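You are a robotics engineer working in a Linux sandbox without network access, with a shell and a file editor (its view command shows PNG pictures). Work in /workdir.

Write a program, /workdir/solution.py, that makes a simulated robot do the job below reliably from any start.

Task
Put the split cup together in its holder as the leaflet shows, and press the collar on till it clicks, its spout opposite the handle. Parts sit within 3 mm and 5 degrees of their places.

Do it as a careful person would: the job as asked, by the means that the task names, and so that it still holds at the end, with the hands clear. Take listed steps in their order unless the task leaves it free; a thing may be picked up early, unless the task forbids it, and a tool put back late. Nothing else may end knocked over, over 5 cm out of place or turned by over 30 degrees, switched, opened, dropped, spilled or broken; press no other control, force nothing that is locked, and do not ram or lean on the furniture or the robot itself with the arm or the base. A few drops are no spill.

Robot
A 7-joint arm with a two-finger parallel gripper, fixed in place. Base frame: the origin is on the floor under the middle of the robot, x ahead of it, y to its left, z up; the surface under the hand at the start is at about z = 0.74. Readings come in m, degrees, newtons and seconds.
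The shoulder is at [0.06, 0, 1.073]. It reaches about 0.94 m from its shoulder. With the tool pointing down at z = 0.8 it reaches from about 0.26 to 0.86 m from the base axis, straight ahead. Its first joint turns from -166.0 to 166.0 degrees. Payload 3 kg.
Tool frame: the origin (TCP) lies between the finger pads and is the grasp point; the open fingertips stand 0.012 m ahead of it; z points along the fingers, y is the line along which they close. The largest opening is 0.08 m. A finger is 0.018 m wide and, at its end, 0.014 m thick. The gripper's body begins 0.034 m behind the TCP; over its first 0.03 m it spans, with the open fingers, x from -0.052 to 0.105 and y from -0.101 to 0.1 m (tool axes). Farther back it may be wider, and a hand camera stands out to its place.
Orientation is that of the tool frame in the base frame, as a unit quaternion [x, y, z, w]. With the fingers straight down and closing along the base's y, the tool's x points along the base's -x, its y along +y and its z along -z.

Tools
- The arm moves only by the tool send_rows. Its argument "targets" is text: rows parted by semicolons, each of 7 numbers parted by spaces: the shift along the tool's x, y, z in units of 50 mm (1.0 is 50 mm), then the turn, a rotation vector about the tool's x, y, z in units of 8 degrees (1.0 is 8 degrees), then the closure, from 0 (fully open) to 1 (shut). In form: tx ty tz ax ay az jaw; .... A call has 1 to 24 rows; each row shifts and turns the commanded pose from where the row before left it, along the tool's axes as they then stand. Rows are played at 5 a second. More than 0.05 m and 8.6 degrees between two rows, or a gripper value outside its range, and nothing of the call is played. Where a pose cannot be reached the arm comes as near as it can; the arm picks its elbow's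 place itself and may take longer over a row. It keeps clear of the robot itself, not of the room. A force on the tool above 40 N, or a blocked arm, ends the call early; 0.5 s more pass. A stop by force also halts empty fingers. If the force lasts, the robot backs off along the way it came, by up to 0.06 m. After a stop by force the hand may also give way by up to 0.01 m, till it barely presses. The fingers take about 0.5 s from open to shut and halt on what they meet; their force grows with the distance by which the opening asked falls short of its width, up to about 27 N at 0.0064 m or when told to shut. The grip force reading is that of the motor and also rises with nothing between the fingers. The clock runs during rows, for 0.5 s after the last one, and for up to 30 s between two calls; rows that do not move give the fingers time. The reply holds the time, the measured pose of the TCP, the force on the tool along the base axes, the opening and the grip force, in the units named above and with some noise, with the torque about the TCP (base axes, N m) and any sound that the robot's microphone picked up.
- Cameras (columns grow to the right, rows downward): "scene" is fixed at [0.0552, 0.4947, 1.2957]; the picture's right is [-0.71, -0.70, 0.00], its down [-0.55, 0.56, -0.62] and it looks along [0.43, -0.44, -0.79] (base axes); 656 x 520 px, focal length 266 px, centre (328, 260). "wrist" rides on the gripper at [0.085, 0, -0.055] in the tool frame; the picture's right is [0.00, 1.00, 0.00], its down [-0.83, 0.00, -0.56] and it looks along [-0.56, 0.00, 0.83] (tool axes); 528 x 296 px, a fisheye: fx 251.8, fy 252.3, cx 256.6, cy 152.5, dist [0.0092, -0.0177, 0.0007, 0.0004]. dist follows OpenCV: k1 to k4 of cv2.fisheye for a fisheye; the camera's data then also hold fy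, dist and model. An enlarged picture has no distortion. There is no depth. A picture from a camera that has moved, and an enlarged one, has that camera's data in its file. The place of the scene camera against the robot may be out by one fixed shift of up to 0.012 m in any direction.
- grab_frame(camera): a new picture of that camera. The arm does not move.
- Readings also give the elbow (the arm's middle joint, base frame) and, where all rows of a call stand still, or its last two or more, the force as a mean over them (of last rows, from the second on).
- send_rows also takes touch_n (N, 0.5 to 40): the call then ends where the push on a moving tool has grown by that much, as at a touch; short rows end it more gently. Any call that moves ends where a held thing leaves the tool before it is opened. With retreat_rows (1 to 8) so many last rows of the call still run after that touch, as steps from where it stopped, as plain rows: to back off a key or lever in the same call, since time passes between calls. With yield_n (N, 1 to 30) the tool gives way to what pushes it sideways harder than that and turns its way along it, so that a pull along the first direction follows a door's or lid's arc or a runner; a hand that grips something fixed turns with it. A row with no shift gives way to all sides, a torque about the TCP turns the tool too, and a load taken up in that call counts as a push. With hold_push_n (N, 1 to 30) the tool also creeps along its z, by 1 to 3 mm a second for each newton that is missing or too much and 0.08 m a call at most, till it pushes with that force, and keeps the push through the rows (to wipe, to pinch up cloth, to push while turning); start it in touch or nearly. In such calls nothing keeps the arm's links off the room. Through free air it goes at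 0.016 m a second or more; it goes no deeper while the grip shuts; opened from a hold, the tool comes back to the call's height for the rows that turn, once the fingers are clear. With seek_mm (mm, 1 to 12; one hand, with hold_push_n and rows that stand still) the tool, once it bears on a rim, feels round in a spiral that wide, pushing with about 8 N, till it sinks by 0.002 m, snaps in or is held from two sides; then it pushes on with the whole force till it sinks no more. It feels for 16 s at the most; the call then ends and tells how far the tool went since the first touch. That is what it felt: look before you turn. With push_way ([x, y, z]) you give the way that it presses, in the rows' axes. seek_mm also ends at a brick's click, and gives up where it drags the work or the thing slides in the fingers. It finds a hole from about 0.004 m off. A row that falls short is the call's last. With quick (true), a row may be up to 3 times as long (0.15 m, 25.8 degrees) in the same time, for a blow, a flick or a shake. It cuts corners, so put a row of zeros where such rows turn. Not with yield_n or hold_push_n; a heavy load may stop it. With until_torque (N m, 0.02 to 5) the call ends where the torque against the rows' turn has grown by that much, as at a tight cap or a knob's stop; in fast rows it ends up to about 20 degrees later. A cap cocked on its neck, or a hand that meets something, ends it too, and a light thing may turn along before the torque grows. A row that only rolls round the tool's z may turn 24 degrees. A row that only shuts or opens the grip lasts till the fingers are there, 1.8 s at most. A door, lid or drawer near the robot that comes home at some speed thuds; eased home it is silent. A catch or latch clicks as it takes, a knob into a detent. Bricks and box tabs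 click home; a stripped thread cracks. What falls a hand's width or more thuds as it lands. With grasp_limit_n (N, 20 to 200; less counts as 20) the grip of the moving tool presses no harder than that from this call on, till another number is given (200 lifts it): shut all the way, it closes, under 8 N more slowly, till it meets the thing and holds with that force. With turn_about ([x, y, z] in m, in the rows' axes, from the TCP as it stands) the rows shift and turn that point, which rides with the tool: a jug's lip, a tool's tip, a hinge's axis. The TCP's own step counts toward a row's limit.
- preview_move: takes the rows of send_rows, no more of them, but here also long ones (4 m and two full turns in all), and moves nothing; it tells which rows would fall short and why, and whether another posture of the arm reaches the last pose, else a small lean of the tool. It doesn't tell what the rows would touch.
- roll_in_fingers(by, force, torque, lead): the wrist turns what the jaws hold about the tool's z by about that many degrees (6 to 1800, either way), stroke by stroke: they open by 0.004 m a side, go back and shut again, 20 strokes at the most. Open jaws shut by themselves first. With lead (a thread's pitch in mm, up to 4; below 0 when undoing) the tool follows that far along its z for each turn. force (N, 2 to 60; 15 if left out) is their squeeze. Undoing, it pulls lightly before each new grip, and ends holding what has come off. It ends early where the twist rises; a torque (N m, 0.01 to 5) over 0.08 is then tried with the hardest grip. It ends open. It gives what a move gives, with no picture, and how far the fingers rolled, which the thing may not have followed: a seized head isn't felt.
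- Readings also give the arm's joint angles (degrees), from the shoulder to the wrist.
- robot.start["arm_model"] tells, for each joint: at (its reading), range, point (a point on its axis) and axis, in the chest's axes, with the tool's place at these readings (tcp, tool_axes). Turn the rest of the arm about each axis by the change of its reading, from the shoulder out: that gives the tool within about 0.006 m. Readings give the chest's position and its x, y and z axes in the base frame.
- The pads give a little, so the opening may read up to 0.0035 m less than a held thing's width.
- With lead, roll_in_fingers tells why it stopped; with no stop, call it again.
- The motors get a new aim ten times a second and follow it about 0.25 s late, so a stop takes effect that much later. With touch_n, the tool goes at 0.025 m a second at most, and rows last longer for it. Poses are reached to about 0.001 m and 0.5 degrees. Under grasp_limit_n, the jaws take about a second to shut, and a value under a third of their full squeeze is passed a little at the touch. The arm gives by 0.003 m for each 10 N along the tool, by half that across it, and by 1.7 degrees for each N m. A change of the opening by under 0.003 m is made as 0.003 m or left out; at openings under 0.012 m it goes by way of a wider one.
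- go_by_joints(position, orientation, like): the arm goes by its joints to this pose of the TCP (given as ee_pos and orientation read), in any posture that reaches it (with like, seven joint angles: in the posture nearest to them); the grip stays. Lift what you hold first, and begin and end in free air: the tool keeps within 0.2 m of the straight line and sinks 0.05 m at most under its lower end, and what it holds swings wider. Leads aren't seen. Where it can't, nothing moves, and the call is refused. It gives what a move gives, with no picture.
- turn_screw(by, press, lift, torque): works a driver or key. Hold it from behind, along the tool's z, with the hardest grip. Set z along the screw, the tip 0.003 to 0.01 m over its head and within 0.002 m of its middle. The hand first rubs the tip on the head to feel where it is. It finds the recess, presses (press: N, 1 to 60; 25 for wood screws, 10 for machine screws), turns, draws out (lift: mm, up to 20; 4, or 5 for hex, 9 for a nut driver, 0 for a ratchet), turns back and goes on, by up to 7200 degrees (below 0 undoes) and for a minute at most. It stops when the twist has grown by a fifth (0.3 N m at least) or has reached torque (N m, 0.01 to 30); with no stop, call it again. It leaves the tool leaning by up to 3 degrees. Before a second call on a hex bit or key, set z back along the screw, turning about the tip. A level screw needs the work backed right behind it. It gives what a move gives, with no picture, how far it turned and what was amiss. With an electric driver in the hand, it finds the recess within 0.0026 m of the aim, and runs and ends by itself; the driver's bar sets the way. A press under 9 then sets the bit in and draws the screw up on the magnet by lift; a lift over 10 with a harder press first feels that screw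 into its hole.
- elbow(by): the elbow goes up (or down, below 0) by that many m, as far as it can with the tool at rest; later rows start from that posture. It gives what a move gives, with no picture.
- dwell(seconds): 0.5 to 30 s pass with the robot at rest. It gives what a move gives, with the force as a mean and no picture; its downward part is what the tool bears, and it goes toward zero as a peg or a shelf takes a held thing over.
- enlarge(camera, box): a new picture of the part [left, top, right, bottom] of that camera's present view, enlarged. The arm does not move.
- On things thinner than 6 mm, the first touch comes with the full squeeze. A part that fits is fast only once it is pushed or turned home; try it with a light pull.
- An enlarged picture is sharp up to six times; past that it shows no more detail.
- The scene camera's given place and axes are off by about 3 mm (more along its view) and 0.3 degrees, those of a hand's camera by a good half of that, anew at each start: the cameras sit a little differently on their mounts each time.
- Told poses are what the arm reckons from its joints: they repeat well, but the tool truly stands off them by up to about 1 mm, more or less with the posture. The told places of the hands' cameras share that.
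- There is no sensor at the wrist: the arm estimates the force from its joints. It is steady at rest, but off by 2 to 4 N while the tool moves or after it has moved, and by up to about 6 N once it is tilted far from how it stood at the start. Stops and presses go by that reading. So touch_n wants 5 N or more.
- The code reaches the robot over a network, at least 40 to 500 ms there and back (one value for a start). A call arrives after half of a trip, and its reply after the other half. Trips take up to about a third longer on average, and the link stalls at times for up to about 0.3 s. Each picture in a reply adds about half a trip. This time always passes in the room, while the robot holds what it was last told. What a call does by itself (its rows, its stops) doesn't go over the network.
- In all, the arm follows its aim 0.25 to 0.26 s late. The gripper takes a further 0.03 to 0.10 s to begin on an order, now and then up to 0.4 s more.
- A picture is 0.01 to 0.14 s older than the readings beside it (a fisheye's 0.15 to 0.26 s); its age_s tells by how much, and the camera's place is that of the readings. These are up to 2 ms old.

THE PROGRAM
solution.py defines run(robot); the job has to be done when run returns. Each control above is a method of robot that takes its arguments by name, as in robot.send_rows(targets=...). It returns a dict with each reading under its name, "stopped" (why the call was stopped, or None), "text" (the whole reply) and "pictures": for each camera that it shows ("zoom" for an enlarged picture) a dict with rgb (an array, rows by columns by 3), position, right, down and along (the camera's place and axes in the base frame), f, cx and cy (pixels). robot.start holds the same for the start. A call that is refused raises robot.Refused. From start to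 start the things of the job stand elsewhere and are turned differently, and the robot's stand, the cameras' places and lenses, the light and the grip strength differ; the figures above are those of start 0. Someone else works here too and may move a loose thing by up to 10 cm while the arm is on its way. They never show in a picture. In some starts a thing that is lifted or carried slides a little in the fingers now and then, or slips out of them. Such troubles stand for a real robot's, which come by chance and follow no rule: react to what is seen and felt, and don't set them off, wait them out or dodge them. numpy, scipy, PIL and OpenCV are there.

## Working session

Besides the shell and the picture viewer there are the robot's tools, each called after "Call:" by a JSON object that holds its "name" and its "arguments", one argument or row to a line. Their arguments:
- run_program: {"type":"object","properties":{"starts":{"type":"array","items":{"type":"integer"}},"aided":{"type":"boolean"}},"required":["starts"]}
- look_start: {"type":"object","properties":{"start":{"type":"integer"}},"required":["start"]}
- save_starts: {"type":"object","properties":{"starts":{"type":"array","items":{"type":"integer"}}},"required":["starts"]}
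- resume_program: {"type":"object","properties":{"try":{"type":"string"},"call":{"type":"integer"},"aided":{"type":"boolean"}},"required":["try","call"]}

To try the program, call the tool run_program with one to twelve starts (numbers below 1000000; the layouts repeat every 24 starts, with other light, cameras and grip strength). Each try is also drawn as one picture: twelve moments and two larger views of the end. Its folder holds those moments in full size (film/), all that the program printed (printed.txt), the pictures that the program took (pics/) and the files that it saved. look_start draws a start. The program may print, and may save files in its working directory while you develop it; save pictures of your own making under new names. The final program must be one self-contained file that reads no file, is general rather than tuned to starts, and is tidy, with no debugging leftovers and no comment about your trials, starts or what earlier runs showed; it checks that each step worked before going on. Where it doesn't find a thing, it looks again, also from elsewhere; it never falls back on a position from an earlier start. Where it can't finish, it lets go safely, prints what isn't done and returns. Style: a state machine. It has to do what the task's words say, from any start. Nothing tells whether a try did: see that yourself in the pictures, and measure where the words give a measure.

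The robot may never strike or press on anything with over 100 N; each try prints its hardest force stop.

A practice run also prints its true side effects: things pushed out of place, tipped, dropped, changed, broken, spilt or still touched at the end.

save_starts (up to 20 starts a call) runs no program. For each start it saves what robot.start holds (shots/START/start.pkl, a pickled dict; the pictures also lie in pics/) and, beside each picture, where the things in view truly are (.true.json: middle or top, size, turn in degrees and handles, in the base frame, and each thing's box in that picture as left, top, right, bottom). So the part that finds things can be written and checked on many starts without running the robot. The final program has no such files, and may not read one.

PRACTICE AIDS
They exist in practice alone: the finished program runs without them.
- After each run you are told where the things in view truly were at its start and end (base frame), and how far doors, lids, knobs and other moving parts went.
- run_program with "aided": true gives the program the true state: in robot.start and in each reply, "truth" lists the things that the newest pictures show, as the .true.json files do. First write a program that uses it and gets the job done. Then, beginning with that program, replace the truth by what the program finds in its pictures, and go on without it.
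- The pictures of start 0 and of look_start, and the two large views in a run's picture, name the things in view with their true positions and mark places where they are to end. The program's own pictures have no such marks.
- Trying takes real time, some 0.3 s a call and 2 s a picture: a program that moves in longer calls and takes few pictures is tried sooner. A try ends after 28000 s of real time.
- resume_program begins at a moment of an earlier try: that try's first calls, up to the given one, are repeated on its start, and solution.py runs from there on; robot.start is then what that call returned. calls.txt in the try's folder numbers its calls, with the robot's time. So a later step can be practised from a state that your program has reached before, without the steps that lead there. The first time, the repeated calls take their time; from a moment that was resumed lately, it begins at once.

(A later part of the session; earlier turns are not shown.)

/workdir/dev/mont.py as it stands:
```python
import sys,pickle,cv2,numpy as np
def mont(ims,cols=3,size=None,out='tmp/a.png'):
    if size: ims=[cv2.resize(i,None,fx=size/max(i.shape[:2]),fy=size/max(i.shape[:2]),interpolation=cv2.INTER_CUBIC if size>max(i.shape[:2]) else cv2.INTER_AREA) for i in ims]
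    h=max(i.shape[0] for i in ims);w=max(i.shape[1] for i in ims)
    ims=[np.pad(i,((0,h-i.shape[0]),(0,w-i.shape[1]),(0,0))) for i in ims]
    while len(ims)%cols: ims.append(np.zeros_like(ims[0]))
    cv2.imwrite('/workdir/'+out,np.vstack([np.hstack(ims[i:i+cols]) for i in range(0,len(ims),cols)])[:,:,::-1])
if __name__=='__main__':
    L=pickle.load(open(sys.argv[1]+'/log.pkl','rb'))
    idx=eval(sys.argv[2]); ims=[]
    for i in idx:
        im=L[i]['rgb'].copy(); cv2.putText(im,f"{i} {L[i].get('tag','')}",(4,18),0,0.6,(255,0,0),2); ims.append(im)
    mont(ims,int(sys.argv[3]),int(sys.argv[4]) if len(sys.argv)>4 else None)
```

```bash
cd /workdir; sed -n 1,330p src/f_job.py
```

```text
# ---------------------------------------------------------------- choosing and measuring a hold

CARRY_GAP = 35 * MM
TOUCH_N = 10
LEAST_SUPPORT = 0.45
GRIP_ERRORS = [np.array([x, 0, 0]) * MM for x in (-7, -3, 3, 7)]
SLIDES = [np.array([0, 0, z]) * MM for z in (2, 8, 14, 20, 26)]


def hand_boxes(opening):
    """Boxes around the fingers, their links, the gripper's body and the camera, by two corners in the tool's frame."""
    gap = opening / 2 / MM
    return np.array([((-10, -gap - 15, -99), (10, gap + 15, 12)), ((-10, -gap - 32, -99), (10, gap + 32, -12)),
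                     ((-52, -101, -99), (35, 101, -34)), ((35, -25, -99), (105, 25, -34))]) * MM


def clearance(tool, opening, points):
    """How far the hand stays from points; below 0 it meets them."""
    local = place(inverse(tool), points)
    return min(np.maximum(low - local, local - high).max(1).min() for low, high in hand_boxes(opening))


def above_table(tool, opening):
    """How far the hand's lowest corner stays above the table."""
    return tool[2, 3] + (hand_boxes(opening) * tool[2, :3]).min(1).sum(1).min() - TABLE_Z


def strain(tool):
    """What speaks against a pose of the tool for the arm's sake."""
    return awkwardness(tool) / 5 + max(0.01 - spare_reach(tool), 0) * 100 - spare_reach(tool)


class Surroundings:
    """What lies around a stray part: points on known things, and views of the table, the first from high above."""

    def __init__(self, obstacles, views, stray, cup):
        self.obstacles, self.views, self.middle, self.cup = obstacles, views, stray.middle, cup[:3, 3]
        self.free = np.maximum(views[0].likeness(BARE_WOOD), grown(views[0].draw(stray.rest.shape, stray.pose)[0], 3))

    def clutter(self, points):
        """How much of the table under some points isn't bare, the stray part aside."""
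        pixels = self.views[0].project(points * (1, 1, 0) + TABLE_Z * UP)
        return 1 - (sample(self.free, pixels) * self.views[0].shows(pixels)).mean()

    def crowding(self, tool, opening):
        """How much of the fingers' place no view shows as free air, with bare table behind it."""
        gap = opening / 2 / MM
        points = place(tool, np.vstack(both_sides(box((-8, 8), (gap + 2, gap + 13), (-8, 0, 8)))))
        seen = [sample(view.likeness(BARE_WOOD), view.project(points)) * view.shows(view.project(points)) for view in self.views]
        return 1 - np.max(seen, 0).mean()

    def room(self, plan):
        """How far the hand stays from known things and from the table, at both ends of a plan."""
        tools, opening = (plan.stand @ plan.grip.pose, shifted(plan.goal @ plan.grip.pose, 3 * MM * UP)), plan.grip.opening
        return min(min(clearance(tool, opening, self.obstacles), above_table(tool, opening)) for tool in tools)

    def hindrance(self, spot):
        """What speaks against a spot of the table for taking a part up there."""
        around = spot + [far * heading(way) for far in (0.02, 0.045, 0.06, 0.075) for way in range(0, 360, 15)]
        tall = self.obstacles[self.obstacles[:, 2] > BLOCK_Z + 0.015]
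        return (self.clutter(around) + 30 * max(0.03 - spare_reach(downward(spot, 0)), 0)
                + 10 * max(0.115 - np.hypot(*(tall - spot).T[:2]).min(), 0) + 5 * max(0.4 - length((spot - SHOULDER)[:2]), 0))

    def bare_spot(self):
        spots = [self.cup + far * heading(way) - 0.05 * UP for far in (0.18, 0.23) for way in range(0, 360, 10)]
        return min(spots, key=self.hindrance)

    def way_out(self, face):
        """For drawing a plate, given by points of its face, onto bare table: the shut hand's pose on it, and the shift."""
        def way_cost(by):
            return self.hindrance(self.middle + by) + length(by) * (0.5 + 50 * self.clutter(face + np.linspace(0, by, 12)[:, None]))

        def tool_cost(tool):
            way = [shifted(tool, shift * share) for share in (0, 0.25, 0.5, 1)]
            return (max(strain(step) + 400 * max(0.01 - clearance(step, 0, self.obstacles), 0) for step in way)
                    + 40 * length(tool[:3, 3] - self.middle) + 60 * tool[2, 3] + tilt_of(tool) / 20)

        shift = min((far * heading(way) for way in range(0, 360, 10) for far in np.arange(0.04, 0.2, 0.02)), key=way_cost)
        tools = [advanced(downward(tip, yaw) @ pose(rotation=turn(y=lean)), -FINGERTIP)
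                 for tip in (self.middle + face[::4]) / 2 for yaw in range(0, 360, 20) for lean in (0, 12)]
        return min(tools, key=tool_cost), shift


# ---------------------------------------------------------------- the job

class Job:
    """The state machine. Each state is a method that does one step, checks it and returns the next state."""
    MOST_VISITS = 16
    LOOKOUTS = [(0, 0), (0, 0.17), (0, -0.17), (-0.15, 0), (0, 0.33), (0, -0.33)]
    # Azimuth, distance from the shoulder's axis, height and yaw: off the mast, over the shoulder and to the front.
    WAY_ROUND_MAST = [(130, 0.53, 1.1, 20), (150, 0.5, 1.2, 90), (170, 0.42, 1.28, 130), (175, 0.25, 1.32, 140),
                      (175, 0.08, 1.32, 130), (60, 0.15, 1.32, 80), (70, 0.45, 1.1, 70)]
    NUDGES = [(0, 0), (0, 0), (1, 0), (-1, 0), (0, 1), (0, -1), (2, 1), (-2, -1), (2, -1), (-2, 1), (0, 2), (0, -2)]

    def __init__(self, robot):
        self.arm = Arm(robot)
        self.todo, self.done = parts_in_order(), []
        self.hints = self.places_to_look(robot.start)
        self.cup = self.around = self.sighting = self.plan = self.hold = None
        self.turn_to_next()

    def turn_to_next(self):
        self.home = False       # whether the part has been felt or heard to reach its seat
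        self.visits, self.failed_grips, self.false_sightings = Counter(), [], []

    @property
    def part(self):
        return self.todo[0]

    def run(self):
        state = self.get_ready
        while state:
            self.visits[state] += 1
            try:
                state = state() if self.visits[state] <= self.MOST_VISITS else self.give_up()
            except (Mishap, self.arm.robot.Refused):
                state = self.recover

    # -------- the cup

    @staticmethod
    def places_to_look(start):
        """Where the first pictures show the cup, then places all round the robot's front."""
        spots = [spot_cup(View(picture, white_of(picture))) for picture in start["pictures"].values()]
        ahead = azimuth(np.array(start["ee_pos"]))
        arc = [SHOULDER + 0.62 * heading(np.clip(ahead + by, -105, 105)) for by in (0, 35, -35, 70, -70)]
        return [spot for spot in spots if spot is not None] + arc

    def overlook(self, spot, beyond=0.0, left=0.0):
        """Takes the camera high above a spot of the table, or a little off it."""
        spot = spot + beyond * heading(azimuth(spot)) + left * heading(azimuth(spot) + 90)
        self.arm.travel(at_height(downward(spot - 0.14 * heading(azimuth(spot)), azimuth(spot)), TABLE_Z + 0.28))
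        if abs(self.arm.joints[2]) > 75:
            self.arm.unwind()

    def view_cup(self, yaw, back=0.0):
        """A close picture of the cup and of the place of its handle, looking along a yaw."""
        middle = self.cup[:3, 3]
        self.arm.travel(downward(middle + 0.085 * UP - 0.02 * heading(azimuth(middle)) - back * heading(yaw), yaw))
        solids = [*CUP_BODY, place(Handle.seat, np.vstack(HANDLE_SHAPE))] if back else CUP_BODY
        return self.arm.look(solids, self.cup, 0.022)

    def get_ready(self):
        """Frees the arm if it begins behind the mast of its stand."""
        def station(side, distance, z, yaw):
            return at_height(downward(SHOULDER + distance * heading(side), yaw), z)

        if abs(azimuth(self.arm.tool[:3, 3])) < 90 or self.arm.can_go(station(40, 0.45, 1.05, 40)):
            return self.survey
        for waypoint in self.WAY_ROUND_MAST:
            with suppress(Mishap):
                self.arm.go(station(*waypoint))
        return self.get_ready

    def survey(self):
        if not self.hints:
            return self.give_up
        self.overlook(self.hints.pop(0))
        self.arm.unwind()
        spot = spot_cup(self.arm.look())
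        if spot is not None:
            self.overlook(spot)
            self.arm.white = white_of(self.arm.picture())
            spot = spot_cup(self.arm.look())
        if spot is None:
            return self.survey
        self.cup = pose(spot)
        return self.gauge

    def gauge(self):
        """Measures the rim from three sides, which gives the cup's place and the camera's in the hand."""
        arm, views, turns, rims = self.arm, [], [], []
        for by in (0, -90, 90):
            views.append(self.view_cup(azimuth(self.cup[:3, 3]) + by))
            rim, support = fit_rim(views[-1], fit_rim(views[-1], self.cup, 14, 3)[0], 4, 3)
            if support < 0.6:
                return self.survey
            self.cup = at_height(pose(rim[:3, 3]), RIM_Z)
            turns.append(arm.tool[:3, :3])
            rims.append(rim[:3, 3] - RIM_Z * UP)
        unknowns = np.vstack([np.c_[np.eye(3)[:, :2], -rotation] for rotation in turns])
        x, y, *offset = np.linalg.lstsq(unknowns, np.concatenate(rims), rcond=None)[0]
        if length(unknowns @ [x, y, *offset] - np.concatenate(rims)) > 3 * MM:
            return self.survey
        arm.mount = arm.mount + offset
        for view, rotation in zip(views, turns):
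            view.origin = view.origin + rotation @ offset
        self.cup = pose((x, y, RIM_Z), turn(z=spot_slot(views, (x, y, RIM_Z))))
        return self.inspect

    def remeasure_cup(self, view):
        """The cup has a little play in its holder. Keeps what is known of it where it doesn't show well."""
        rim, support = fit_rim(view, self.cup, 2, 0.3)
        if support > 0.7:
            self.cup = pose((*rim[:2, 3], RIM_Z), self.cup[:3, :3])

    def inspect(self):
        """Looks into the cup and turns to the first part that isn't in its seat."""
        view = self.view_cup(bearing(-self.cup[:3, 0]), back=0.025)
        if Collar().seating(view, self.cup) == MISSING:
            self.remeasure_cup(view)
            bare = Handle().seating(view, self.cup) == MISSING
            turned, support = fit_slot(view if bare else view.without(HANDLE_SHAPE, self.cup @ Handle.seat), self.cup, 5)
            self.cup = turned if support > 0.65 else self.cup
        while self.todo:
            seating = self.part.seating(view, self.cup, self.home)
            if seating == MISSING:
                self.home = False
                return self.find
            if seating == ENTERED:
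                if isinstance(self.part, Collar):
                    return self.press
                return self.search if self.visits[self.push_home] % 3 == 2 else self.push_home
            self.done.append(self.todo.pop(0))
            self.turn_to_next()
        return self.finish

    # -------- taking a part

    def apart(self, view):
        """A view without the one other part that has the colour of the handle or of the collar."""
        if isinstance(self.part, Collar):
            return view.without(HANDLE_SHAPE, self.cup @ Handle.seat)
        collar = Collar().sight(view) if isinstance(self.part, Handle) else None
        return view.without(COLLAR_SHAPE, collar.pose) if collar and collar.score > 0.6 else view

    def sight_part(self, view, expected=None):
        return self.part.sight(self.apart(view).without(CUP_BODY, self.cup), expected)

    def find(self):
        if self.part.astray:
            return self.search
        for beyond, left in self.LOOKOUTS:
            self.overlook(self.cup[:3, 3], beyond, left)
            view = self.arm.look()
            for false in self.false_sightings[:-1]:
                view = view.without(false.rest.shape, false.pose)
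            self.sighting = self.sight_part(view)
            if self.sighting and self.sighting.score > 0.4:
                return self.approach
        self.false_sightings = []
        return self.search

    def obstacles(self):
        """Points on what stands in the hand's way: the cup, its holder and the parts fitted so far."""
        side = np.linspace(-68, 68, 15)
        holder = [(x, y, -50) for x in side for y in side if np.hypot(x, y) > 53]
        fitted = [place(part.seat, part.marks()) for part in self.done]
        return place(self.cup, np.vstack([*CUP_RIM, *SLOT_BLOCK, np.array(holder) * MM, *fitted]))

    def drawbacks(self, plan):
        """What speaks against a plan, want of room aside."""
        take, put = plan.stand @ plan.grip.pose, plan.goal @ plan.grip.pose
        failures = sum(length(change_between(take, tool)) < 6 for tool in self.failed_grips)
        return strain(take) + strain(put) + plan.grip.drawback + 2 * failures + length(change_between(take, self.arm.tool)) / 300

    def best_plan(self, stand, grips):
        """The plan for fitting the part that the arm reaches, at both its ends, with the most room for the hand."""
        part, obstacles = self.part, self.obstacles()

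        def cost(plan):
            return self.drawbacks(plan) + 400 * max(0.012 - clearance(plan.tool, plan.grip.opening, obstacles), 0)

        return min((Plan(spun(stand, yaw), grip, self.cup @ part.seat) for grip in grips for yaw in part.alike), key=cost)

    def approach(self):
        """Hovers over the part and looks closely, till it is where the hand expects it."""
        arm, part, last = self.arm, self.part, self.sighting
        self.plan = first = self.best_plan(last.upright, part.grips)
        arm.opening = first.grip.opening
        arm.travel(first.hover)
        self.sighting = self.sight_part(arm.look(part.shape, last.pose, 0.025), last.middle)
        if not self.sighting or self.sighting.score < 0.55:
            part.astray = len(self.false_sightings) == 2
            self.false_sightings.append(last)
            self.failed_grips.append(first.tool)
            return self.find
        self.plan = self.best_plan(self.sighting.upright, part.grips)
        miss = change_between(first.hover, self.plan.hover)
        return self.approach if length(miss[:3]) > 12 or length(miss[3:]) > 12 else self.grasp

    def holding(self):
        return -3 * MM < self.arm.width - self.plan.grip.width < 1.3 * MM and self.arm.width > 0.8 * MM

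    def let_go(self):
        """Opens the fingers and draws them back."""
        self.hold = None
        self.arm.set_opening(self.plan.grip.opening)
        self.arm.go(advanced(self.arm.aim, -0.03))
        self.arm.rise(HOVER_Z)

    def grasp(self):
        arm, tool = self.arm, self.plan.tool
        arm.opening = self.plan.grip.opening
        arm.go(advanced(tool, min(tool[2, 3] - HOVER_Z + 0.01, -0.03)))
        arm.go(tool, step=0.005, touch=TOUCH_N)
        return self.pinch if arm.tool[2, 3] < tool[2, 3] + 2.5 * MM else self.back_off

    def close_on_part(self):
        """Shuts the fingers. Tells whether they hold the part."""
        self.hold = self.plan.grip.squeezed(inverse(self.arm.tool) @ self.plan.stand)
        self.arm.set_opening(0)
        return self.holding()

    def pinch(self):
        """Shuts the fingers, and makes sure that they hold the part as planned."""
        part = self.part
        if not self.close_on_part() or self.measure_hold(part.grip_spread, part.grip_spread, GRIP_ERRORS) < 0.25:
            return self.back_off
        self.hold = self.plan.grip.squeezed(self.hold)
        part.astray = True
        return self.lift

    def back_off(self):
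        self.failed_grips.append(self.plan.tool)
        self.let_go()
        return self.find

    def measure_hold(self, spread, wider_spread, shifts):
        """Measures the part in the fingers, where it may be off by one of the shifts. Tells how well it showed."""
        arm, part = self.arm, self.part
        corners = np.vstack(part.shape)
        view = arm.look([corners, corners - 0.025 * UP], arm.tool @ self.hold, 0.006)
        found, support = fit([view], part.held_shape, part.colour, arm.tool @ self.hold, spread, 2.5)
        guesses = [arm.tool @ shifted(self.hold, shift) for shift in shifts]
        elsewhere = best_fit(view, part.held_shape, part.colour, guesses, wider_spread)
        if elsewhere[1] > support + 0.08:
            found, support = elsewhere
```

```bash
cd /workdir; sed -n 330,620p src/f_job.py; cat dev/tail.py dev/drop.py
```

```text
            found, support = elsewhere
        if support > LEAST_SUPPORT:
            self.hold = part.settled(inverse(arm.tool) @ found, self.plan.grip)
        return support

    def measure_slide(self):
        return self.measure_hold(self.part.held_spread, self.part.slid_spread, SLIDES) > LEAST_SUPPORT

    def carry_height(self):
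        """The tool's height at which the held part is clear of the cup and of the other parts."""
        lowest = place(self.arm.tool @ self.hold, np.vstack(self.part.shape))[:, 2].min()
        return self.arm.tool[2, 3] + RIM_Z + CARRY_GAP - lowest

    def lift(self):
        self.arm.go(advanced(self.arm.aim, -0.025), step=0.008)
        self.arm.rise(self.carry_height())
        self.measure_slide()
        if not self.holding():
            return self.recover
        return self.align if self.part.overlap(self.hold) > self.part.least_overlap else self.put_back

    def put_down(self, where):
        """Lowers the held part till it rests at a pose, and lets go."""
        tool = within_reach(where @ inverse(self.hold), where[:3, 3])
        self.arm.rise(self.carry_height())
        self.arm.go(at_height(tool, max(self.carry_height(), tool[2, 3] + 0.03)))
        self.arm.go(shifted(tool, 0.03 * UP), step=0.01, touch=TOUCH_N)
        self.arm.go(shifted(tool, -1 * MM * UP), step=0.004, touch=TOUCH_N, pressing=True)
        self.let_go()

    def put_back(self):
        """Sets a part that is badly held down where it stood, to take it anew."""
        self.put_down(self.plan.stand)
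        return self.find

    # -------- a part that has gone astray

    def stray_spots(self, view):
        """Where the part's colour shows, other than on parts that stand as they should; in the cup first."""
        part, view, middle = self.part, self.apart(view), self.cup[:3, 3]
        for other in self.done:
            view = view.without(other.shape, self.cup @ other.seat) if other.name == part.name else view
        in_cup = view.share(part.colour, view.draw(CUP_BODY, self.cup)[0] * ~view.hidden) > 0.03
        view = view.without(CUP_BODY, self.cup)
        tidy = part.sight(view)
        if tidy and tidy.score > 0.75:
            view = view.without(part.shape, tidy.pose)
        spots = [view.on_level(pixel, BLOCK_Z) for pixel in patches(view, part.colour, 2 * part.least_area)]
        return [middle - 0.01 * UP] * in_cup + sorted(spots, key=lambda spot: length(spot - middle))

    def study(self, spot):
        """Close views of a spot from three sides."""
        views, frame = [], [box((-65, 65), (-65, 65), (-20, 30))]
        for yaw in azimuth(spot) + np.array([-90, 0, 100]):
            self.arm.travel(downward((*(spot - 0.02 * heading(yaw))[:2], RIM_Z + 0.1), yaw))
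            views.append(self.apart(self.arm.look(frame, pose(spot))))
        return views

    def loose_parts(self, overview):
        """Points on the parts that wait for their turn."""
        overview = overview.without(CUP_BODY, self.cup)
        views, points = {self.part.colour: overview.without(self.part.shape, self.sighting.pose)}, []
        for other in reversed(self.todo[1:]):
            view = views.get(other.colour, overview)
            found = other.sight(view)
            if found and found.score > 0.45:
                points.append(place(found.upright, other.marks()))
                views[other.colour] = view.without(other.shape, found.pose)
        return points

    def search(self):
        """Looks for a part that doesn't stand as it was laid out."""
        self.visits[self.push_home], studied = 0, []
        for beyond, left in self.LOOKOUTS[:4]:
            self.overlook(self.cup[:3, 3], beyond, left)
            overview = self.arm.look()
            for spot in self.stray_spots(overview):
                if length(spot - self.cup[:3, 3]) > 0.4 or any(length(spot - other) < 0.035 for other in studied):
                    continue
                studied.append(spot)
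                views = self.study(spot)
                self.sighting = self.part.sight_anyhow(views, spot)
                self.part.astray = self.sighting.score > 0.55 and self.sighting.rest is not self.part.rest
                if self.part.astray:
                    obstacles = np.vstack([self.obstacles(), *self.loose_parts(overview)])
                    self.around = Surroundings(obstacles, [overview, *views], self.sighting, self.cup)
                    return self.size_up
        self.part.astray = False
        return self.find

    def size_up(self):
        """Chooses how to get at a stray part."""
        part, around = self.part, self.around

        def cost(plan):
            tool = plan.stand @ plan.grip.pose
            return (self.drawbacks(plan) + tilt_of(tool) / 20 + 10 * around.crowding(tool, plan.grip.opening)
                    + 1500 * max(-2 * MM - around.room(plan), 0))

        def reachable(plan):
            take, put = plan.tool, within_reach(plan.goal @ plan.grip.pose)
            way = [self.arm.aim, take, at_height(take, HOVER_Z), at_height(put, HOVER_Z), put]
            return self.arm.can_go(*(step for ends in zip(way, way[1:]) for step in path_between(*ends, 1)[::-10][::-1]))

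        plans = sorted(part.rescues(self.sighting.pose, self.cup, around.bare_spot()), key=cost)
        self.plan = next(filter(reachable, plans[:20]), plans[0])
        hemmed_in = around.room(self.plan) < -3.5 * MM or len(self.failed_grips) > (2 if self.plan.grip.width < 0.01 else 0)
        on_cup = length((self.sighting.middle - self.cup[:3, 3])[:2]) < 0.06
        if on_cup or not (hemmed_in and isinstance(part, Divider)):
            return self.salvage
        standing = sum(isinstance(other, Divider) and not other.astray for other in self.todo)
        if standing and self.sighting.middle[2] < BLOCK_Z + 0.01:
            # It can only be got at once the dividers that still stand in the block are out of the hand's way.
            self.todo.insert(standing, self.todo.pop(0))
            self.turn_to_next()
            return self.find
        return self.drag

    def drag(self):
        """Presses on a divider that lies propped or hemmed in, and draws it out onto bare table."""
        arm, face = self.arm, place(self.sighting.pose, self.part.marks())
        tool, shift = self.around.way_out(face)
        arm.opening = 0
        arm.travel(at_height(tool, RIM_Z + 0.08))
        arm.go(at_height(tool, face[:, 2].max() + 0.02))
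        arm.go(at_height(tool, TABLE_Z + FINGERTIP), step=0.005, touch=7, pressing=True)
        arm.draw_along(shift, push=7)
        arm.rise(HOVER_Z)
        self.failed_grips = []
        return self.search

    def salvage(self):
        """Grips a stray part as it lies, with the fingertips just off what it lies on."""
        arm, tool = self.arm, self.plan.tool
        arm.opening = self.plan.grip.opening
        arm.travel(at_height(advanced(tool, -0.04), RIM_Z + 0.1))
        arm.go(advanced(tool, -0.04), step=0.01, touch=TOUCH_N)
        if arm.go(advanced(tool, 4 * MM), step=0.004, touch=7, pressing=True):
            arm.go(advanced(arm.aim, -0.5 * MM))
        if (tool[:3, 3] - arm.tool[:3, 3]) @ tool[:3, 2] > 4.5 * MM or not self.close_on_part():
            return self.back_off
        arm.go(advanced(arm.aim, -0.03), step=0.006)
        return self.set_down

    def set_down(self):
        self.put_down(self.plan.goal)
        self.failed_grips = []
        return self.scoop if self.plan.goal[2, 3] > RIM_Z - 0.01 and self.plan.grip.width > 0.05 else self.search

    def scoop(self):
        """Takes the divider by the edge that juts out over the cup, stands it on the rim and grips it squarely."""
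        arm, part, flat = self.arm, self.part, self.plan.goal
        raised = shifted(flat @ pose(rotation=turn(x=-52)), 6 * MM * UP)
        self.plan = self.best_plan(raised, [replace(part.grips[1], opening=40 * MM)])
        edge = part.height * UP
        under = shifted(self.plan.tool, place(flat, edge) - place(raised, edge) + 16 * MM * raised[:3, 1])
        arm.opening = self.plan.grip.opening
        arm.rise(RIM_Z + 0.07)
        arm.go(advanced(under, -0.07))
        if arm.go(under, step=0.004, touch=TOUCH_N):
            return self.back_off
        arm.set_opening(30 * MM)
        arm.opening = 0
        arm.go(self.plan.tool, step=0.003, pressing=True)
        return self.stand_up if self.holding() else self.back_off

    def stand_up(self):
        """Stands the divider on the cup's rim and grips it anew, so that it sits squarely in the fingers."""
        arm, raised = self.arm, self.plan.stand
        outward = heading(bearing(raised[:3, 2]))
        upright = pose(self.cup[:3, 3] + 43 * MM * outward, turn(z=bearing(raised[:3, 0])))
        arm.go(shifted(upright @ self.plan.grip.pose, 0.025 * UP), step=0.006)
        arm.lift_elbow()
        arm.go(shifted(arm.aim, -0.04 * UP), step=0.003, touch=6, pressing=True)
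        self.plan = Plan(upright, self.part.grips[0], self.plan.goal)
        arm.set_opening(self.plan.grip.opening)
        arm.go(self.plan.tool, step=0.004, touch=TOUCH_N)
        return self.pinch

    # -------- fitting it

    def entry(self):
        """The tool's pose at which the held part just enters, the point that does, and how far to go on."""
        part, jams = self.part, self.visits[self.insert] - 1
        nudge = np.array(self.NUDGES[jams % len(self.NUDGES)] if jams > 0 else (0, 0)) * 0.7 * MM
        entry = self.cup @ shifted(part.seat, np.r_[nudge, part.travel])
        upright, mouth, depth = entry @ inverse(self.hold), place(entry, part.mouth), part.deepest(self.hold)
        if spare_reach(advanced(upright, depth)) < 0.004:
            depth = min(depth, part.least_depth + 5 * MM)
        return within_reach(upright, mouth, depth), mouth, depth

    def align(self):
        """Carries the part over its seat and measures both once more."""
        arm, part = self.arm, self.part
        arm.rise(self.carry_height())
        above = self.entry()[0]
        arm.go(advanced(above, -CARRY_GAP - (RIM_Z - (above @ self.hold)[2, 3])))
        if not (self.measure_slide() and self.holding()):
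            return self.put_back if self.holding() else self.recover
        self.remeasure_cup(arm.look(CUP_RIM, self.cup).without(part.shape, arm.tool @ self.hold))
        return self.insert

    def insert(self):
        """Leads the part in, and lets go only once it has sunk far enough to stay."""
        arm, part = self.arm, self.part
        tool, mouth, depth = self.entry()
        arm.go(advanced(tool, -CARRY_GAP))
        for attempt in range(5):
            if attempt:
                arm.go(advanced(tool, -6 * MM))
            if arm.go(advanced(tool, -2.5 * MM), step=0.004, touch=TOUCH_N):
                break
            miss = (place(arm.tool @ self.hold, part.mouth) - mouth) @ tool[:3, :2]
            if length(miss) < part.play:
                break
        arm.go(advanced(tool, depth), step=0.003, touch=TOUCH_N, pressing=True)
        sunk = (place(arm.tool @ self.hold, part.mouth) - mouth) @ tool[:3, 2]
        if sunk < part.least_depth:
            arm.go(advanced(tool, -0.02), step=0.01)
            return self.align
        self.home = isinstance(part, Handle) and sunk > part.travel - 1.5 * MM
        self.let_go()
        return self.inspect

    def push_home(self):
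        """Pushes a part that stands proud down with shut fingers."""
        arm, seat = self.arm, self.cup @ self.part.seat
        top = place(seat, self.part.height * UP)
        tool = within_reach(downward(top + FINGERTIP * UP, bearing(-seat[:3, 0])), top)
        arm.opening = 0
        arm.travel(shifted(tool, 0.065 * UP))
        arm.go(shifted(tool, -8 * MM * UP), step=0.004, touch=12, pressing=True)
        self.home = arm.tool[2, 3] < tool[2, 3] + 2 * MM
        arm.rise(RIM_Z + 0.08)
        return self.inspect

    def press(self):
        """Presses on the collar's ledge, with one finger on either side, a little harder each time till it clicks."""
        arm, ledge = self.arm, place(self.cup @ Collar.seat, 11.5 * MM * UP)
        yaw = azimuth(ledge) + 45 * ((self.visits[self.press] - 1) % 4)
        tool = within_reach(downward(ledge + FINGERTIP * UP, yaw), ledge)
        arm.opening = 71 * MM
        arm.travel(shifted(tool, 0.05 * UP))
        arm.go(shifted(tool, 0.02 * UP))
        arm.go(shifted(tool, -8 * MM * UP), step=0.003, touch=6, pressing=True)
        for stroke in (7, 2, 2, 2, 2):
            if "snap" not in arm.heard:
                arm.go(shifted(arm.aim, -stroke * MM * UP), step=0.002, pressing=True)
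        self.home = "snap" in arm.heard
        arm.rise(RIM_Z + 0.08)
        return self.inspect

    # -------- ends and mishaps

    def recover(self):
        """After a blocked move or a slip: backs off, and finds out how things stand."""
        self.arm.rise(RIM_Z + 0.08)
        if self.hold is not None and self.holding():
            if np.allclose(self.plan.goal, self.cup @ self.part.seat, atol=0.02):
                return self.align
            self.failed_grips.append(self.plan.tool)
            return self.put_back
        self.hold = None
        return self.survey if self.cup is None else self.inspect

    def finish(self):
        self.arm.rise(RIM_Z + 0.15)
        print("Done: the dividers and the handle are in their seats, and the collar has clicked.")

    def give_up(self):
        with suppress(Mishap, self.arm.robot.Refused):
            if self.hold is not None:
                self.put_back()
        with suppress(Mishap, self.arm.robot.Refused):
            self.arm.rise(RIM_Z + 0.15)
        print("Not done:", ", ".join(part.name for part in self.todo))


def run(robot):
    Job(robot).run()


# ======== dev logging (not part of the final program)
import io as _io, contextlib as _cl, pickle as _pk, traceback as _tb
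_LOG=[]; _ST=dict(state='',job=None,t=0,truth=None,n=0)
np.set_printoptions(precision=2,suppress=True,linewidth=200)
def _r(x,k=2): return np.round(np.asarray(x,float),k).tolist()
class _Robot:
    def __init__(s,r): s.r=r; s.start=r.start; s.Refused=r.Refused
    def __getattr__(s,name):
        def call(**k):
            try: rep=getattr(s.r,name)(**k)
            except s.Refused as e: print('   REFUSED',name,e); raise
            _ST['n']+=1; _ST['t']=rep.get('time',_ST['t']); _ST['rep']=rep if 'ee_pos' in rep else _ST.get('rep')
            if rep.get('heard'): print('   HEARD',rep['heard'],rep.get('contact_force'))
            if rep.get('stopped') and 'as much as was asked' not in rep['stopped']: print('   STOP',rep['stopped'],rep['ee_pos'],rep['contact_force'])
            if name in('grab_frame','enlarge'):
                j=_ST['job']; a=j.arm; _ST['truth']=rep.get('truth')
                _LOG.append(dict(n=_ST['n'],cam=k['camera'] if name=='grab_frame' else 'zoom',tag=_ST['state'],p=a.tool[:3,3].copy(),R=a.tool[:3,:3].copy(),width=a.width,truth=rep.get('truth'),time=_ST['t'],mount=a.mount.copy(),white=a.white.copy(),cup=j.cup,hold=j.hold))
            return rep
        return call
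def _wrap_state(name):
    f=getattr(Job,name)
    def g(self):
        _ST['state']=name+' '+(self.part.name if self.todo else ''); q=self.arm.joints; print('%s #%d t%.0f'%(_ST['state'],_ST['n'],_ST['t']),*(['Q',q] if abs(q[2])>45 else []))
        r=f(self)
        if name in('gauge','inspect') and self.cup is not None: print('   cup',_r(self.cup[:2,3]*1000,1),_r(bearing(self.cup[:3,0])),'mount',_r((self.arm.mount-CAMERA_MOUNT)*1000,1))
        if name=='size_up' and self.plan: print('   plan',_r(self.plan.grip.pose[:3,3]*1000,0),'w',self.plan.grip.width,'tilt',_r(angle_between(-UP,self.plan.tool[:3,2]),0),'goal',_r(self.plan.goal[:3,3]*1000,0))
        if name in('find','approach','search') and self.sighting and not (name=='find' and r==self.search): print('   sight',"t%.0f n%.0f"%(angle_between(UP,self.sighting.pose[:3,2]),angle_between(UP,self.sighting.pose[:3,1])),_r(self.sighting.middle*1000,0),_r(bearing(self.sighting.pose[:3,0]),0),_r(self.sighting.score))
        if name=='approach' and self.plan: print('   grip',_r(self.plan.grip.pose[:3,3]*1000,0),_r(bearing(-self.plan.grip.pose[:3,0]),0),'lean',_r(angle_between(-UP,self.plan.tool[:3,2]),1))
        if name in('pinch','lift','align') and self.hold is not None: print('   hold',_r(change_between(inverse(self.plan.grip.pose),self.hold),1),'w',self.arm.width,'sup',_r(_ST.get('sup',0)),'ov',_r(self.part.overlap(self.hold)*1000,1))
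        return r
    g.__name__=name; setattr(Job,name,g)
for _n in 'get_ready survey gauge inspect find approach grasp lift put_back align insert push_home press recover give_up finish pinch back_off size_up drag set_down scoop search salvage stand_up'.split():
    if hasattr(Job,_n): _wrap_state(_n)
_fit=fit
def fit(*a,**k):
    r=_fit(*a,**k)
    if a[2] is not None: _ST.setdefault('sups',[]).append(r[1]); _ST['sup']=max(_ST['sups'])
    return r
_look=Arm.look
def _look2(self,*a,**k):
    _ST['sups']=[]; return _look(self,*a,**k)
Arm.look=_look2
_go=Arm.go
def _go2(self,target,*a,**k):
    r=_go(self,target,*a,**k); j=_ST['job']; d=change_between(within_reach(target),self.tool)
    if _ST['state'].startswith('insert') and j.hold is not None and k.get('touch'):
        m=place(inverse(j.cup@j.part.seat)@self.tool@j.hold,j.part.mouth)-j.part.mouth-j.part.travel*UP
        print('   mouth',_r(m*1000,1),'touch' if r else '',_r(change_between(j.cup@j.part.seat,self.tool@j.hold)[3:],1))
    elif r: print('   touch',_r(d[:3],1),_ST['rep']['contact_force'])
    elif not k.get('pressing') and length(d[:3])>3: print('   OFF',_r(d,1),_ST['rep']['joint angles'])
    return r
Arm.go=_go2
def run(robot):
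    b=_io.StringIO()
    try:
        with _cl.redirect_stdout(b):
            _ST['job']=j=Job(_Robot(robot)); j.run(); print('END t%.0f calls %d'%(_ST['t'],_ST['n']))
    except Exception: b.write(_tb.format_exc())
    finally: open('out.txt','w').write(b.getvalue()); _pk.dump(_LOG,open('log.pkl','wb')); print(*b.getvalue().splitlines()[-2:])
# practice harness: lets one part go in mid-carry. DROP=(names, stop afterwards)
_rows=Arm.rows; _D={}
def _rows2(self,poses):
    t=_rows(self,poses); j=_ST['job']
    if 'rng' not in _D:
        _D['rng']=g=np.random.default_rng(int(abs(self.first_tool[:3,3]).sum()*1e4)); _D['k']=DROP[0][g.integers(len(DROP[0]))]; _D['f']=g.uniform(*DROP[2])
    if _ST['state'].startswith('align') and len(j.done)==_D['k'] and 'done' not in _D and len(poses)>3:
        R=[r.split() for r in t.split('; ')]; k=int(_D['f']*len(R)); _D['done']=1
        for r in R[k:]: r[6]='%.3f'%(1-(j.plan.grip.width+.004)/.08)
        t='; '.join(' '.join(r) for r in R); print('   OFF DROP',j.part.name,k,len(R))
    return t
Arm.rows=_rows2
if DROP[1]:
    _find=Job.find
    def _find2(self):
        if 'done' not in _D: return _find(self)
        _ST['state']='dropped'
        for b,l in [(0,.17),(0,-.17),(0,0)]: self.overlook(self.cup[:3,3],b,l); self.arm.look()
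        self.arm.look([box((-220,220),(-170,170),(-68,))],pose(self.cup[:3,3],turn(z=azimuth(self.cup[:3,3])+90)))
    Job.find=_find2
```

```bash
cd /workdir; cat dev/resc.sh; ls runs/046_start2 runs/046_start2/pics | head -30; for k in 2 5 6 9; do echo "== $k"; dev/resc.sh 046_start$k 26; done
```

```text
#!/bin/sh
# dev/resc.sh RUN [lines]: the rescue part of a run, short
sed -n '/OFF DROP/,$p' /workdir/runs/$1/out.txt | grep -v "mouth\|^lift\|^pinch\|^grasp\|^insert\|cup \[\|^align\|hold \|^inspect\|   grip \|OFF \[" | awk '/^[a-z]/{printf "\n%s",$0;next}{sub(/^ +/," ");printf "%s",$0}' | sed 's/ divider//; s/\.0\b//g' | grep -v "^find [a-z]* #[0-9]* t[0-9]*$" | head -${2:-40}; echo
runs/046_start2:
calls.txt
film
film.png
log.pkl
out.txt
pics
printed.txt
solution.py

runs/046_start2/pics:
000_scene.json
000_scene.png
000_wrist.json
000_wrist.png
003_wrist.json
003_wrist.png
005_wrist.json
005_wrist.png
006_wrist.json
006_wrist.png
009_zoom.json
009_zoom.png
011_zoom.json
011_zoom.png
015_zoom.json
015_zoom.png
017_zoom.json
017_zoom.png
020_wrist.json
== 2
 OFF DROP handle 5 24 HEARD thud [1.5, 2.2, 0.8]
recover handle #155 t235
search handle #159 t243 sight t0 n90 [567, 343, 756] 170 0.95
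find handle #167 t255 sight t0 n90 [633, 362, 756] 134 0.87
approach handle #169 t258 sight t0 n90 [633, 362, 756] 133 0.92 touch [-0.8, 0.4, -21.3] [-1, -0.3, 2.7]
back_off handle #173 t267
find handle #176 t270 sight t0 n90 [633, 361, 756] 133 0.85
approach handle #179 t274 sight t0 n90 [632, 362, 756] 133 0.9 touch [-1.4, 0.7, -12.1] [-2.9, -1, 4.5]
back_off handle #183 t284
find handle #186 t287 sight t0 n90 [632, 361, 756] 133 0.88
approach handle #189 t291 sight t0 n90 [633, 361, 756] 133 0.97 touch [1.7, -0.1, -18.3] [0, -0.8, 2.9]
back_off handle #193 t302
find handle #196 t305 sight t0 n90 [633, 362, 756] 133 0.89
approach handle #199 t309 sight t0 n90 [633, 361, 756] 133 0.98 touch [0.1, -0.5, -11.5] [1, -0.9, 0]
back_off handle #203 t319
find handle #206 t322 sight t0 n90 [633, 362, 756] 133 0.9
approach handle #209 t327 sight t0 n90 [632, 362, 756] 133 0.92 touch [-0.5, 0.4, -20.4] [-0.3, -0.1, 1]
back_off handle #213 t337
find handle #216 t340 sight t0 n90 [632, 361, 756] 133 0.91
approach handle #219 t344 sight t0 n90 [633, 362, 756] 133 0.9 touch [-1.8, 0.5, -27.7] [0.7, 0.4, 0.6]
back_off handle #223 t354
find handle #226 t357 sight t0 n90 [632, 361, 756] 134 0.85
approach handle #229 t362 sight t0 n90 [633, 362, 756] 133 0.93 touch [-2, 0.8, -10.3] [-1, -0.6, 1.9]
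back_off handle #233 t371
find handle #236 t375 sight t0 n90 [633, 361, 756] 133 0.85
approach handle #239 t379 sight t0 n90 [633, 361, 755] 133 0.97 touch [1.1, 0.2, -18.3] [-1.8, -1.2, 3.8]

== 5
 OFF DROP handle 3 24 HEARD thud [-1.1, 1.4, 0.8]
recover handle #162 t247 Q [19.4, 48.5, 60.2, 110, -52.9, 55.1, -74.5]
find handle #165 t250 Q [17.1, 42.5, 65.6, 117.7, -49.6, 53.9, -70.4]
search handle #165 t250 Q [17.1, 42.5, 65.6, 117.7, -49.6, 53.9, -70.4] sight t180 n90 [142, 493, 756] -166 0.88
size_up handle #174 t270 plan [0, 7, 28] w 0.0455 tilt 81 goal [245, 427, 742]
salvage handle #185 t270 touch [85.1, -25.8, -33.9] [2.1, 2.5, 0.4] touch [91.3, -20, -59.7] [1.4, 2.4, 2.1]
back_off handle #190 t286
search handle #193 t289 sight t180 n90 [142, 493, 756] -165 0.91
size_up handle #202 t305 plan [0, 7, 28] w 0.0455 tilt 81 goal [245, 427, 742]
salvage handle #213 t305 touch [84.2, -26.2, -33.1] [2.8, 1, 0.5] touch [89.7, -20.5, -59.8] [2, 2, 3.9]
back_off handle #218 t322
search handle #221 t326 sight t180 n90 [142, 493, 756] -165 0.9
size_up handle #230 t341 plan [0, 7, 28] w 0.0455 tilt 81 goal [245, 427, 742]
salvage handle #241 t341 touch [86.1, -27.3, -34.1] [1.8, 1.6, 1.7] touch [91.8, -20.7, -59.3] [1.9, 0.9, -1.4]
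back_off handle #246 t358
search handle #248 t360 sight t180 n90 [142, 493, 756] -165 0.92
size_up handle #257 t376 plan [0, 7, 28] w 0.0455 tilt 81 goal [245, 427, 742]
salvage handle #268 t376 touch [81.5, -26.8, -33.8] [1, 0.9, 2] touch [88.9, -21.1, -59.8] [1.4, 1.3, 2.6]
back_off handle #273 t393
search handle #276 t396 sight t180 n90 [141, 493, 756] -165 0.92
size_up handle #285 t412 plan [0, 7, 28] w 0.0455 tilt 81 goal [245, 427, 742]
salvage handle #296 t412 touch [86, -26.9, -33.2] [1.8, 1.1, 1.6] touch [91.6, -21.3, -59.6] [2.6, 2.6, 4.6]
back_off handle #301 t429
search handle #304 t432 sight t180 n90 [142, 493, 756] -165 0.91
size_up handle #313 t448 plan [0, 7, 28] w 0.0455 tilt 81 goal [245, 427, 742]
salvage handle #324 t448 touch [84, -26, -33.4] [4.1, 0.7, 2.1] touch [90.2, -20.1, -59.8] [4.4, 2.1, 2.9]

== 6
 OFF DROP handle 5 12 HEARD thud [0.5, -0.1, 0.1]
recover handle #156 t234
find handle #159 t236 Q [2.4, 57, 48.3, 75.2, -43.2, 66.5, -80.6]
search handle #159 t236 Q [2.4, 57, 48.3, 75.2, -43.2, 66.5, -80.6] sight t0 n90 [738, 199, 757] -117 0.97
find handle #167 t249 Q [-13.5, -16.3, 48.7, 138.2, 15.5, 53.8, -11.5]
search handle #179 t268
find handle #187 t279 Q [-17.6, -17.8, 52.7, 138.4, 17.8, 53.7, -13.6]
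search handle #199 t298
find handle #207 t310 Q [-21.4, -19.6, 56.2, 138.3, 20.1, 54.4, -15.4]
search handle #219 t330 Q [-22.8, 34.1, 45.3, 88.6, -25.1, 68.2, 14.3]
find handle #227 t342 Q [-24.5, -20.7, 59, 138, 22, 55, -16.7]
search handle #240 t367
search handle #260 t398
search handle #280 t429
search handle #300 t460
search handle #320 t490
search handle #340 t521
search handle #360 t552
search handle #380 t583
search handle #400 t614
search handle #420 t646
search handle #440 t677
give_up handle #448 t688Not done: handle, collarEND t688 calls 448

== 9
 OFF DROP handle 9 21
recover handle #143 t218
search handle #147 t226 sight t89 n2 [574, 293, 748] -136 0.96
size_up handle #155 t244 Q [-21.6, 30.7, 52.5, 116.9, -32.8, 48.1, -80.4] plan [0, 7, 28] w 0.0455 tilt 21 goal [448, 410, 742]
salvage handle #156 t244 Q [-21.6, 30.7, 52.5, 116.9, -32.8, 48.1, -80.4] touch [0.9, -0.4, -29.4] [-0.2, 1.8, 0.7]
back_off handle #161 t264
search handle #164 t267 sight t89 n2 [574, 293, 748] -136 0.96
size_up handle #173 t286 plan [0, 7, 28] w 0.0455 tilt 21 goal [448, 410, 742]
salvage handle #174 t286 touch [-0.3, 0.4, -29.1] [-0.5, 0.9, -0.5]
back_off handle #179 t306
search handle #182 t309 sight t90 n2 [574, 293, 747] -136 0.95
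size_up handle #191 t328 plan [0, 7, 28] w 0.0455 tilt 22 goal [448, 410, 742]
salvage handle #192 t328 touch [0, 0.6, -28.9] [1.7, 3.6, -1]
back_off handle #197 t349
search handle #200 t352 sight t89 n2 [574, 293, 748] -136 0.95
size_up handle #209 t371 plan [0, 7, 28] w 0.0455 tilt 21 goal [448, 410, 742]
salvage handle #210 t371 touch [-0.1, -0.6, -28.8] [1.8, 2.6, -0.2]
back_off handle #215 t392
search handle #218 t396 sight t90 n2 [574, 293, 748] -136 0.96
size_up handle #227 t414 plan [0, 7, 28] w 0.0455 tilt 22 goal [448, 410, 742]
salvage handle #228 t414 touch [0.2, 0.9, -29.2] [-0.9, 1.1, 0]
back_off handle #233 t435
search handle #236 t438 sight t89 n2 [573, 293, 748] -136 0.95
size_up handle #245 t457 plan [0, 7, 28] w 0.0455 tilt 21 goal [448, 410, 742]
salvage handle #246 t457 touch [-0.5, 0.5, -28.4] [-0.2, 1.5, -0.3]
back_off handle #251 t478
```

```bash
cd /workdir; python3 - <<'E'
from PIL import Image
import glob
ims=[]
for k in (2,5,6,9):
    fs=sorted(glob.glob(f'runs/046_start{k}/pics/*wrist.png'))
    print(k,len(fs),fs[-1])
E
sed -n 1,40p dev/logs.py; ls runs/046_start2/film
```

```text
2 28 runs/046_start2/pics/329_wrist.png
5 25 runs/046_start5/pics/579_wrist.png
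6 154 runs/046_start6/pics/497_wrist.png
9 25 runs/046_start9/pics/449_wrist.png
import sys,pickle,json,glob,cv2,numpy as np
sys.path.insert(0,'/workdir/dev')
from mont import mont
def pic(run,e):
    f=f"{run}/pics/{e['n']:03d}_{e['cam']}"
    c=json.load(open(f+'.json'))
    for k in ('position','right','down','along','dist'):
        if k in c: c[k]=np.array(c[k])
    c['rgb']=cv2.imread(f+'.png')[:,:,::-1].copy()
    return c
def load(run):
    L=pickle.load(open(run+'/log.pkl','rb'))
    files=sorted(glob.glob(run+'/pics/*.png'),key=lambda f:int(f.split('/')[-1].split('_')[0]))
    files=[f for f in files if not f.split('/')[-1].startswith('000')]
    if len(files)==len(L):
        for e,f in zip(L,files): e['n']=int(f.split('/')[-1].split('_')[0])
    else: print('count mismatch',run,len(files),len(L))
    return L
if __name__=='__main__':
    ims=[]
    for spec in sys.argv[3:]:
        run,tags=spec.split(':'); L=load(run)
        for tag in tags.split(','):
            k=0
            if '#' in tag: tag,k=tag.split('#'); k=int(k)
            e=[e for e in L if e['tag'].startswith(tag)][k]
            im=pic(run,e)['rgb']; cv2.putText(im,f"{run[-7:]} {e['tag']}",(4,18),0,0.6,(255,0,0),2); ims.append(im)
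    mont(ims,int(sys.argv[1]),int(sys.argv[2]))
00_0s.png
01_28s.png
02_53s.png
03_76s.png
04_101s.png
05_135s.png
06_170s.png
07_217s.png
08_278s.png
09_331s.png
10_410s.png
11_482s.png
```

```bash
cd /workdir; python3 dev/logs.py 2 700 "runs/046_start2:find handle#3" "runs/046_start5:search handle#0" "runs/046_start6:search handle#0" "runs/046_start9:search handle#0"
```

```text
(no output)
```

View /workdir/tmp/a.png

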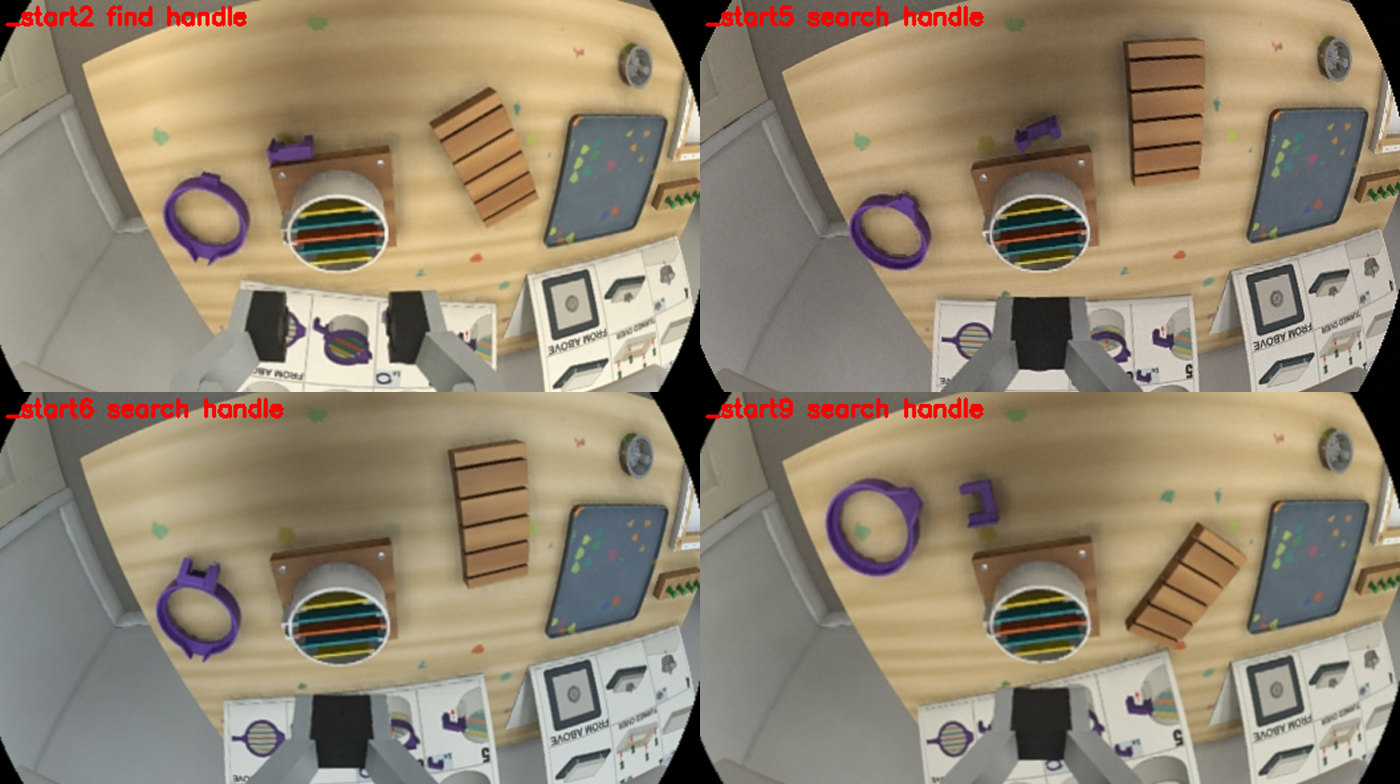

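```bash
cd /workdir; cat tmp/ed.py; cat tmp/s3.py; cat tmp/s1.py | head -50
```

```text
def ed(path,*pairs):
    p='/workdir/'+path; s=open(p).read()
    for a,b in zip(pairs[::2],pairs[1::2]):
        assert s.count(a)==1,(path,s.count(a),a[:70]); s=s.replace(a,b)
    open(p,'w').write(s)
def between(path,a,b,new):
    p='/workdir/'+path; s=open(p).read(); assert s.count(a)==1,(path,s.count(a),a); i=s.index(a); j=s.index(b,i+1) if b else len(s)
    open(p,'w').write(s[:i]+new+s[j:])
import sys; sys.path.insert(0,'tmp')
from s1 import *
import time
for run,es,sp,part in list(cases('043_start[036]'))[::3]:
    L=load(run); ov=[e for e in L if e['n']<es[0]['n'] and e['cam']=='wrist'][-1]
    V=[view2(S,run,e) for e in es]; O=view2(S,run,ov)
    j=S.Job.__new__(S.Job); j.todo=S.parts_in_order(); j.done=[]; j.cup=es[0]['cup']; j.failed_grips=[]; j.arm=type('A',(),dict(tool=S.pose(es[-1]['p'],es[-1]['R'])))
    t=time.time(); j.sighting=part.sight_anyhow(V,sp); t1=time.time(); lp=j.loose_parts(O); t2=time.time()
    print(run,desc(j.sighting),[np.round(p.mean(0)*1000).tolist() for p in lp])
    j.around=S.Surroundings(np.vstack([j.obstacles(),*lp]),[O,*V],j.sighting,j.cup); r=j.size_up(); p=j.plan; t3=time.time()
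    print('  ',r.__name__,np.round(p.grip.pose[:3,3]*1000),p.grip.width,'tilt',round(S.tilt_of(p.tool)),'room',round(j.around.room(p)*1000,1),'crowd',round(j.around.crowding(p.tool,p.grip.opening),2),np.round(p.goal[:3,3]*1000))
    j.around.way_out(S.place(j.sighting.pose,part.marks())); print('   times',np.round([t1-t,t2-t1,t3-t2,time.time()-t3],1))
import sys,glob,time,pickle; sys.path.insert(0,'dev')
from data import *
S=lib()
def cases(pat):
    for run in sorted(glob.glob('runs/'+pat)):
        L=load(run); i=0
        while i<len(L):
            if L[i]['tag'].startswith('search') and L[i]['cam']=='zoom':
                es=L[i:i+3]; i+=3
                yaw=[S.yaw_and_tilt(S.pose(e['p'],e['R']))[0] for e in es]
                sp=np.mean([e['p']+.02*S.heading(y) for e,y in zip(es,yaw)],0)
                sp[2]=S.RIM_Z if np.linalg.norm((sp-es[0]['cup'][:3,3])[:2])<.06 else S.BLOCK_Z
                part=[p for p in S.parts_in_order() if p.name==es[0]['tag'][7:]][0]
                yield run,es,sp,part
            else: i+=1
def desc(s): return "t%.0f n%.0f"%(S.angle_between(S.UP,s.pose[:3,2]),S.angle_between(S.UP,s.pose[:3,1]))+' %s up-yaw %.0f %.2f'%(np.round(s.middle*1000),S.bearing(s.pose[:3,2]),s.score)
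if __name__=='__main__':
  for run,es,sp,part in cases(sys.argv[1]):
    V=[view2(S,run,e) for e in es]; t=time.time()
    s=part.sight_anyhow(V,sp)
    anyhow=S.replace(part.rest,shape=part.shape,spread=(8,8,8,15,15,15))
    fl=S.refined(V,part.colour,anyhow,S.turned_about(s.pose,s.pose[:3,:3]@part.lookalikes[1]@s.pose[:3,:3].T,s.middle))
    print(run[5:],es[0]['n'],part.name,desc(s),'| flip %.2f'%fl.score,'%.1fs'%(time.time()-t),flush=True)
```

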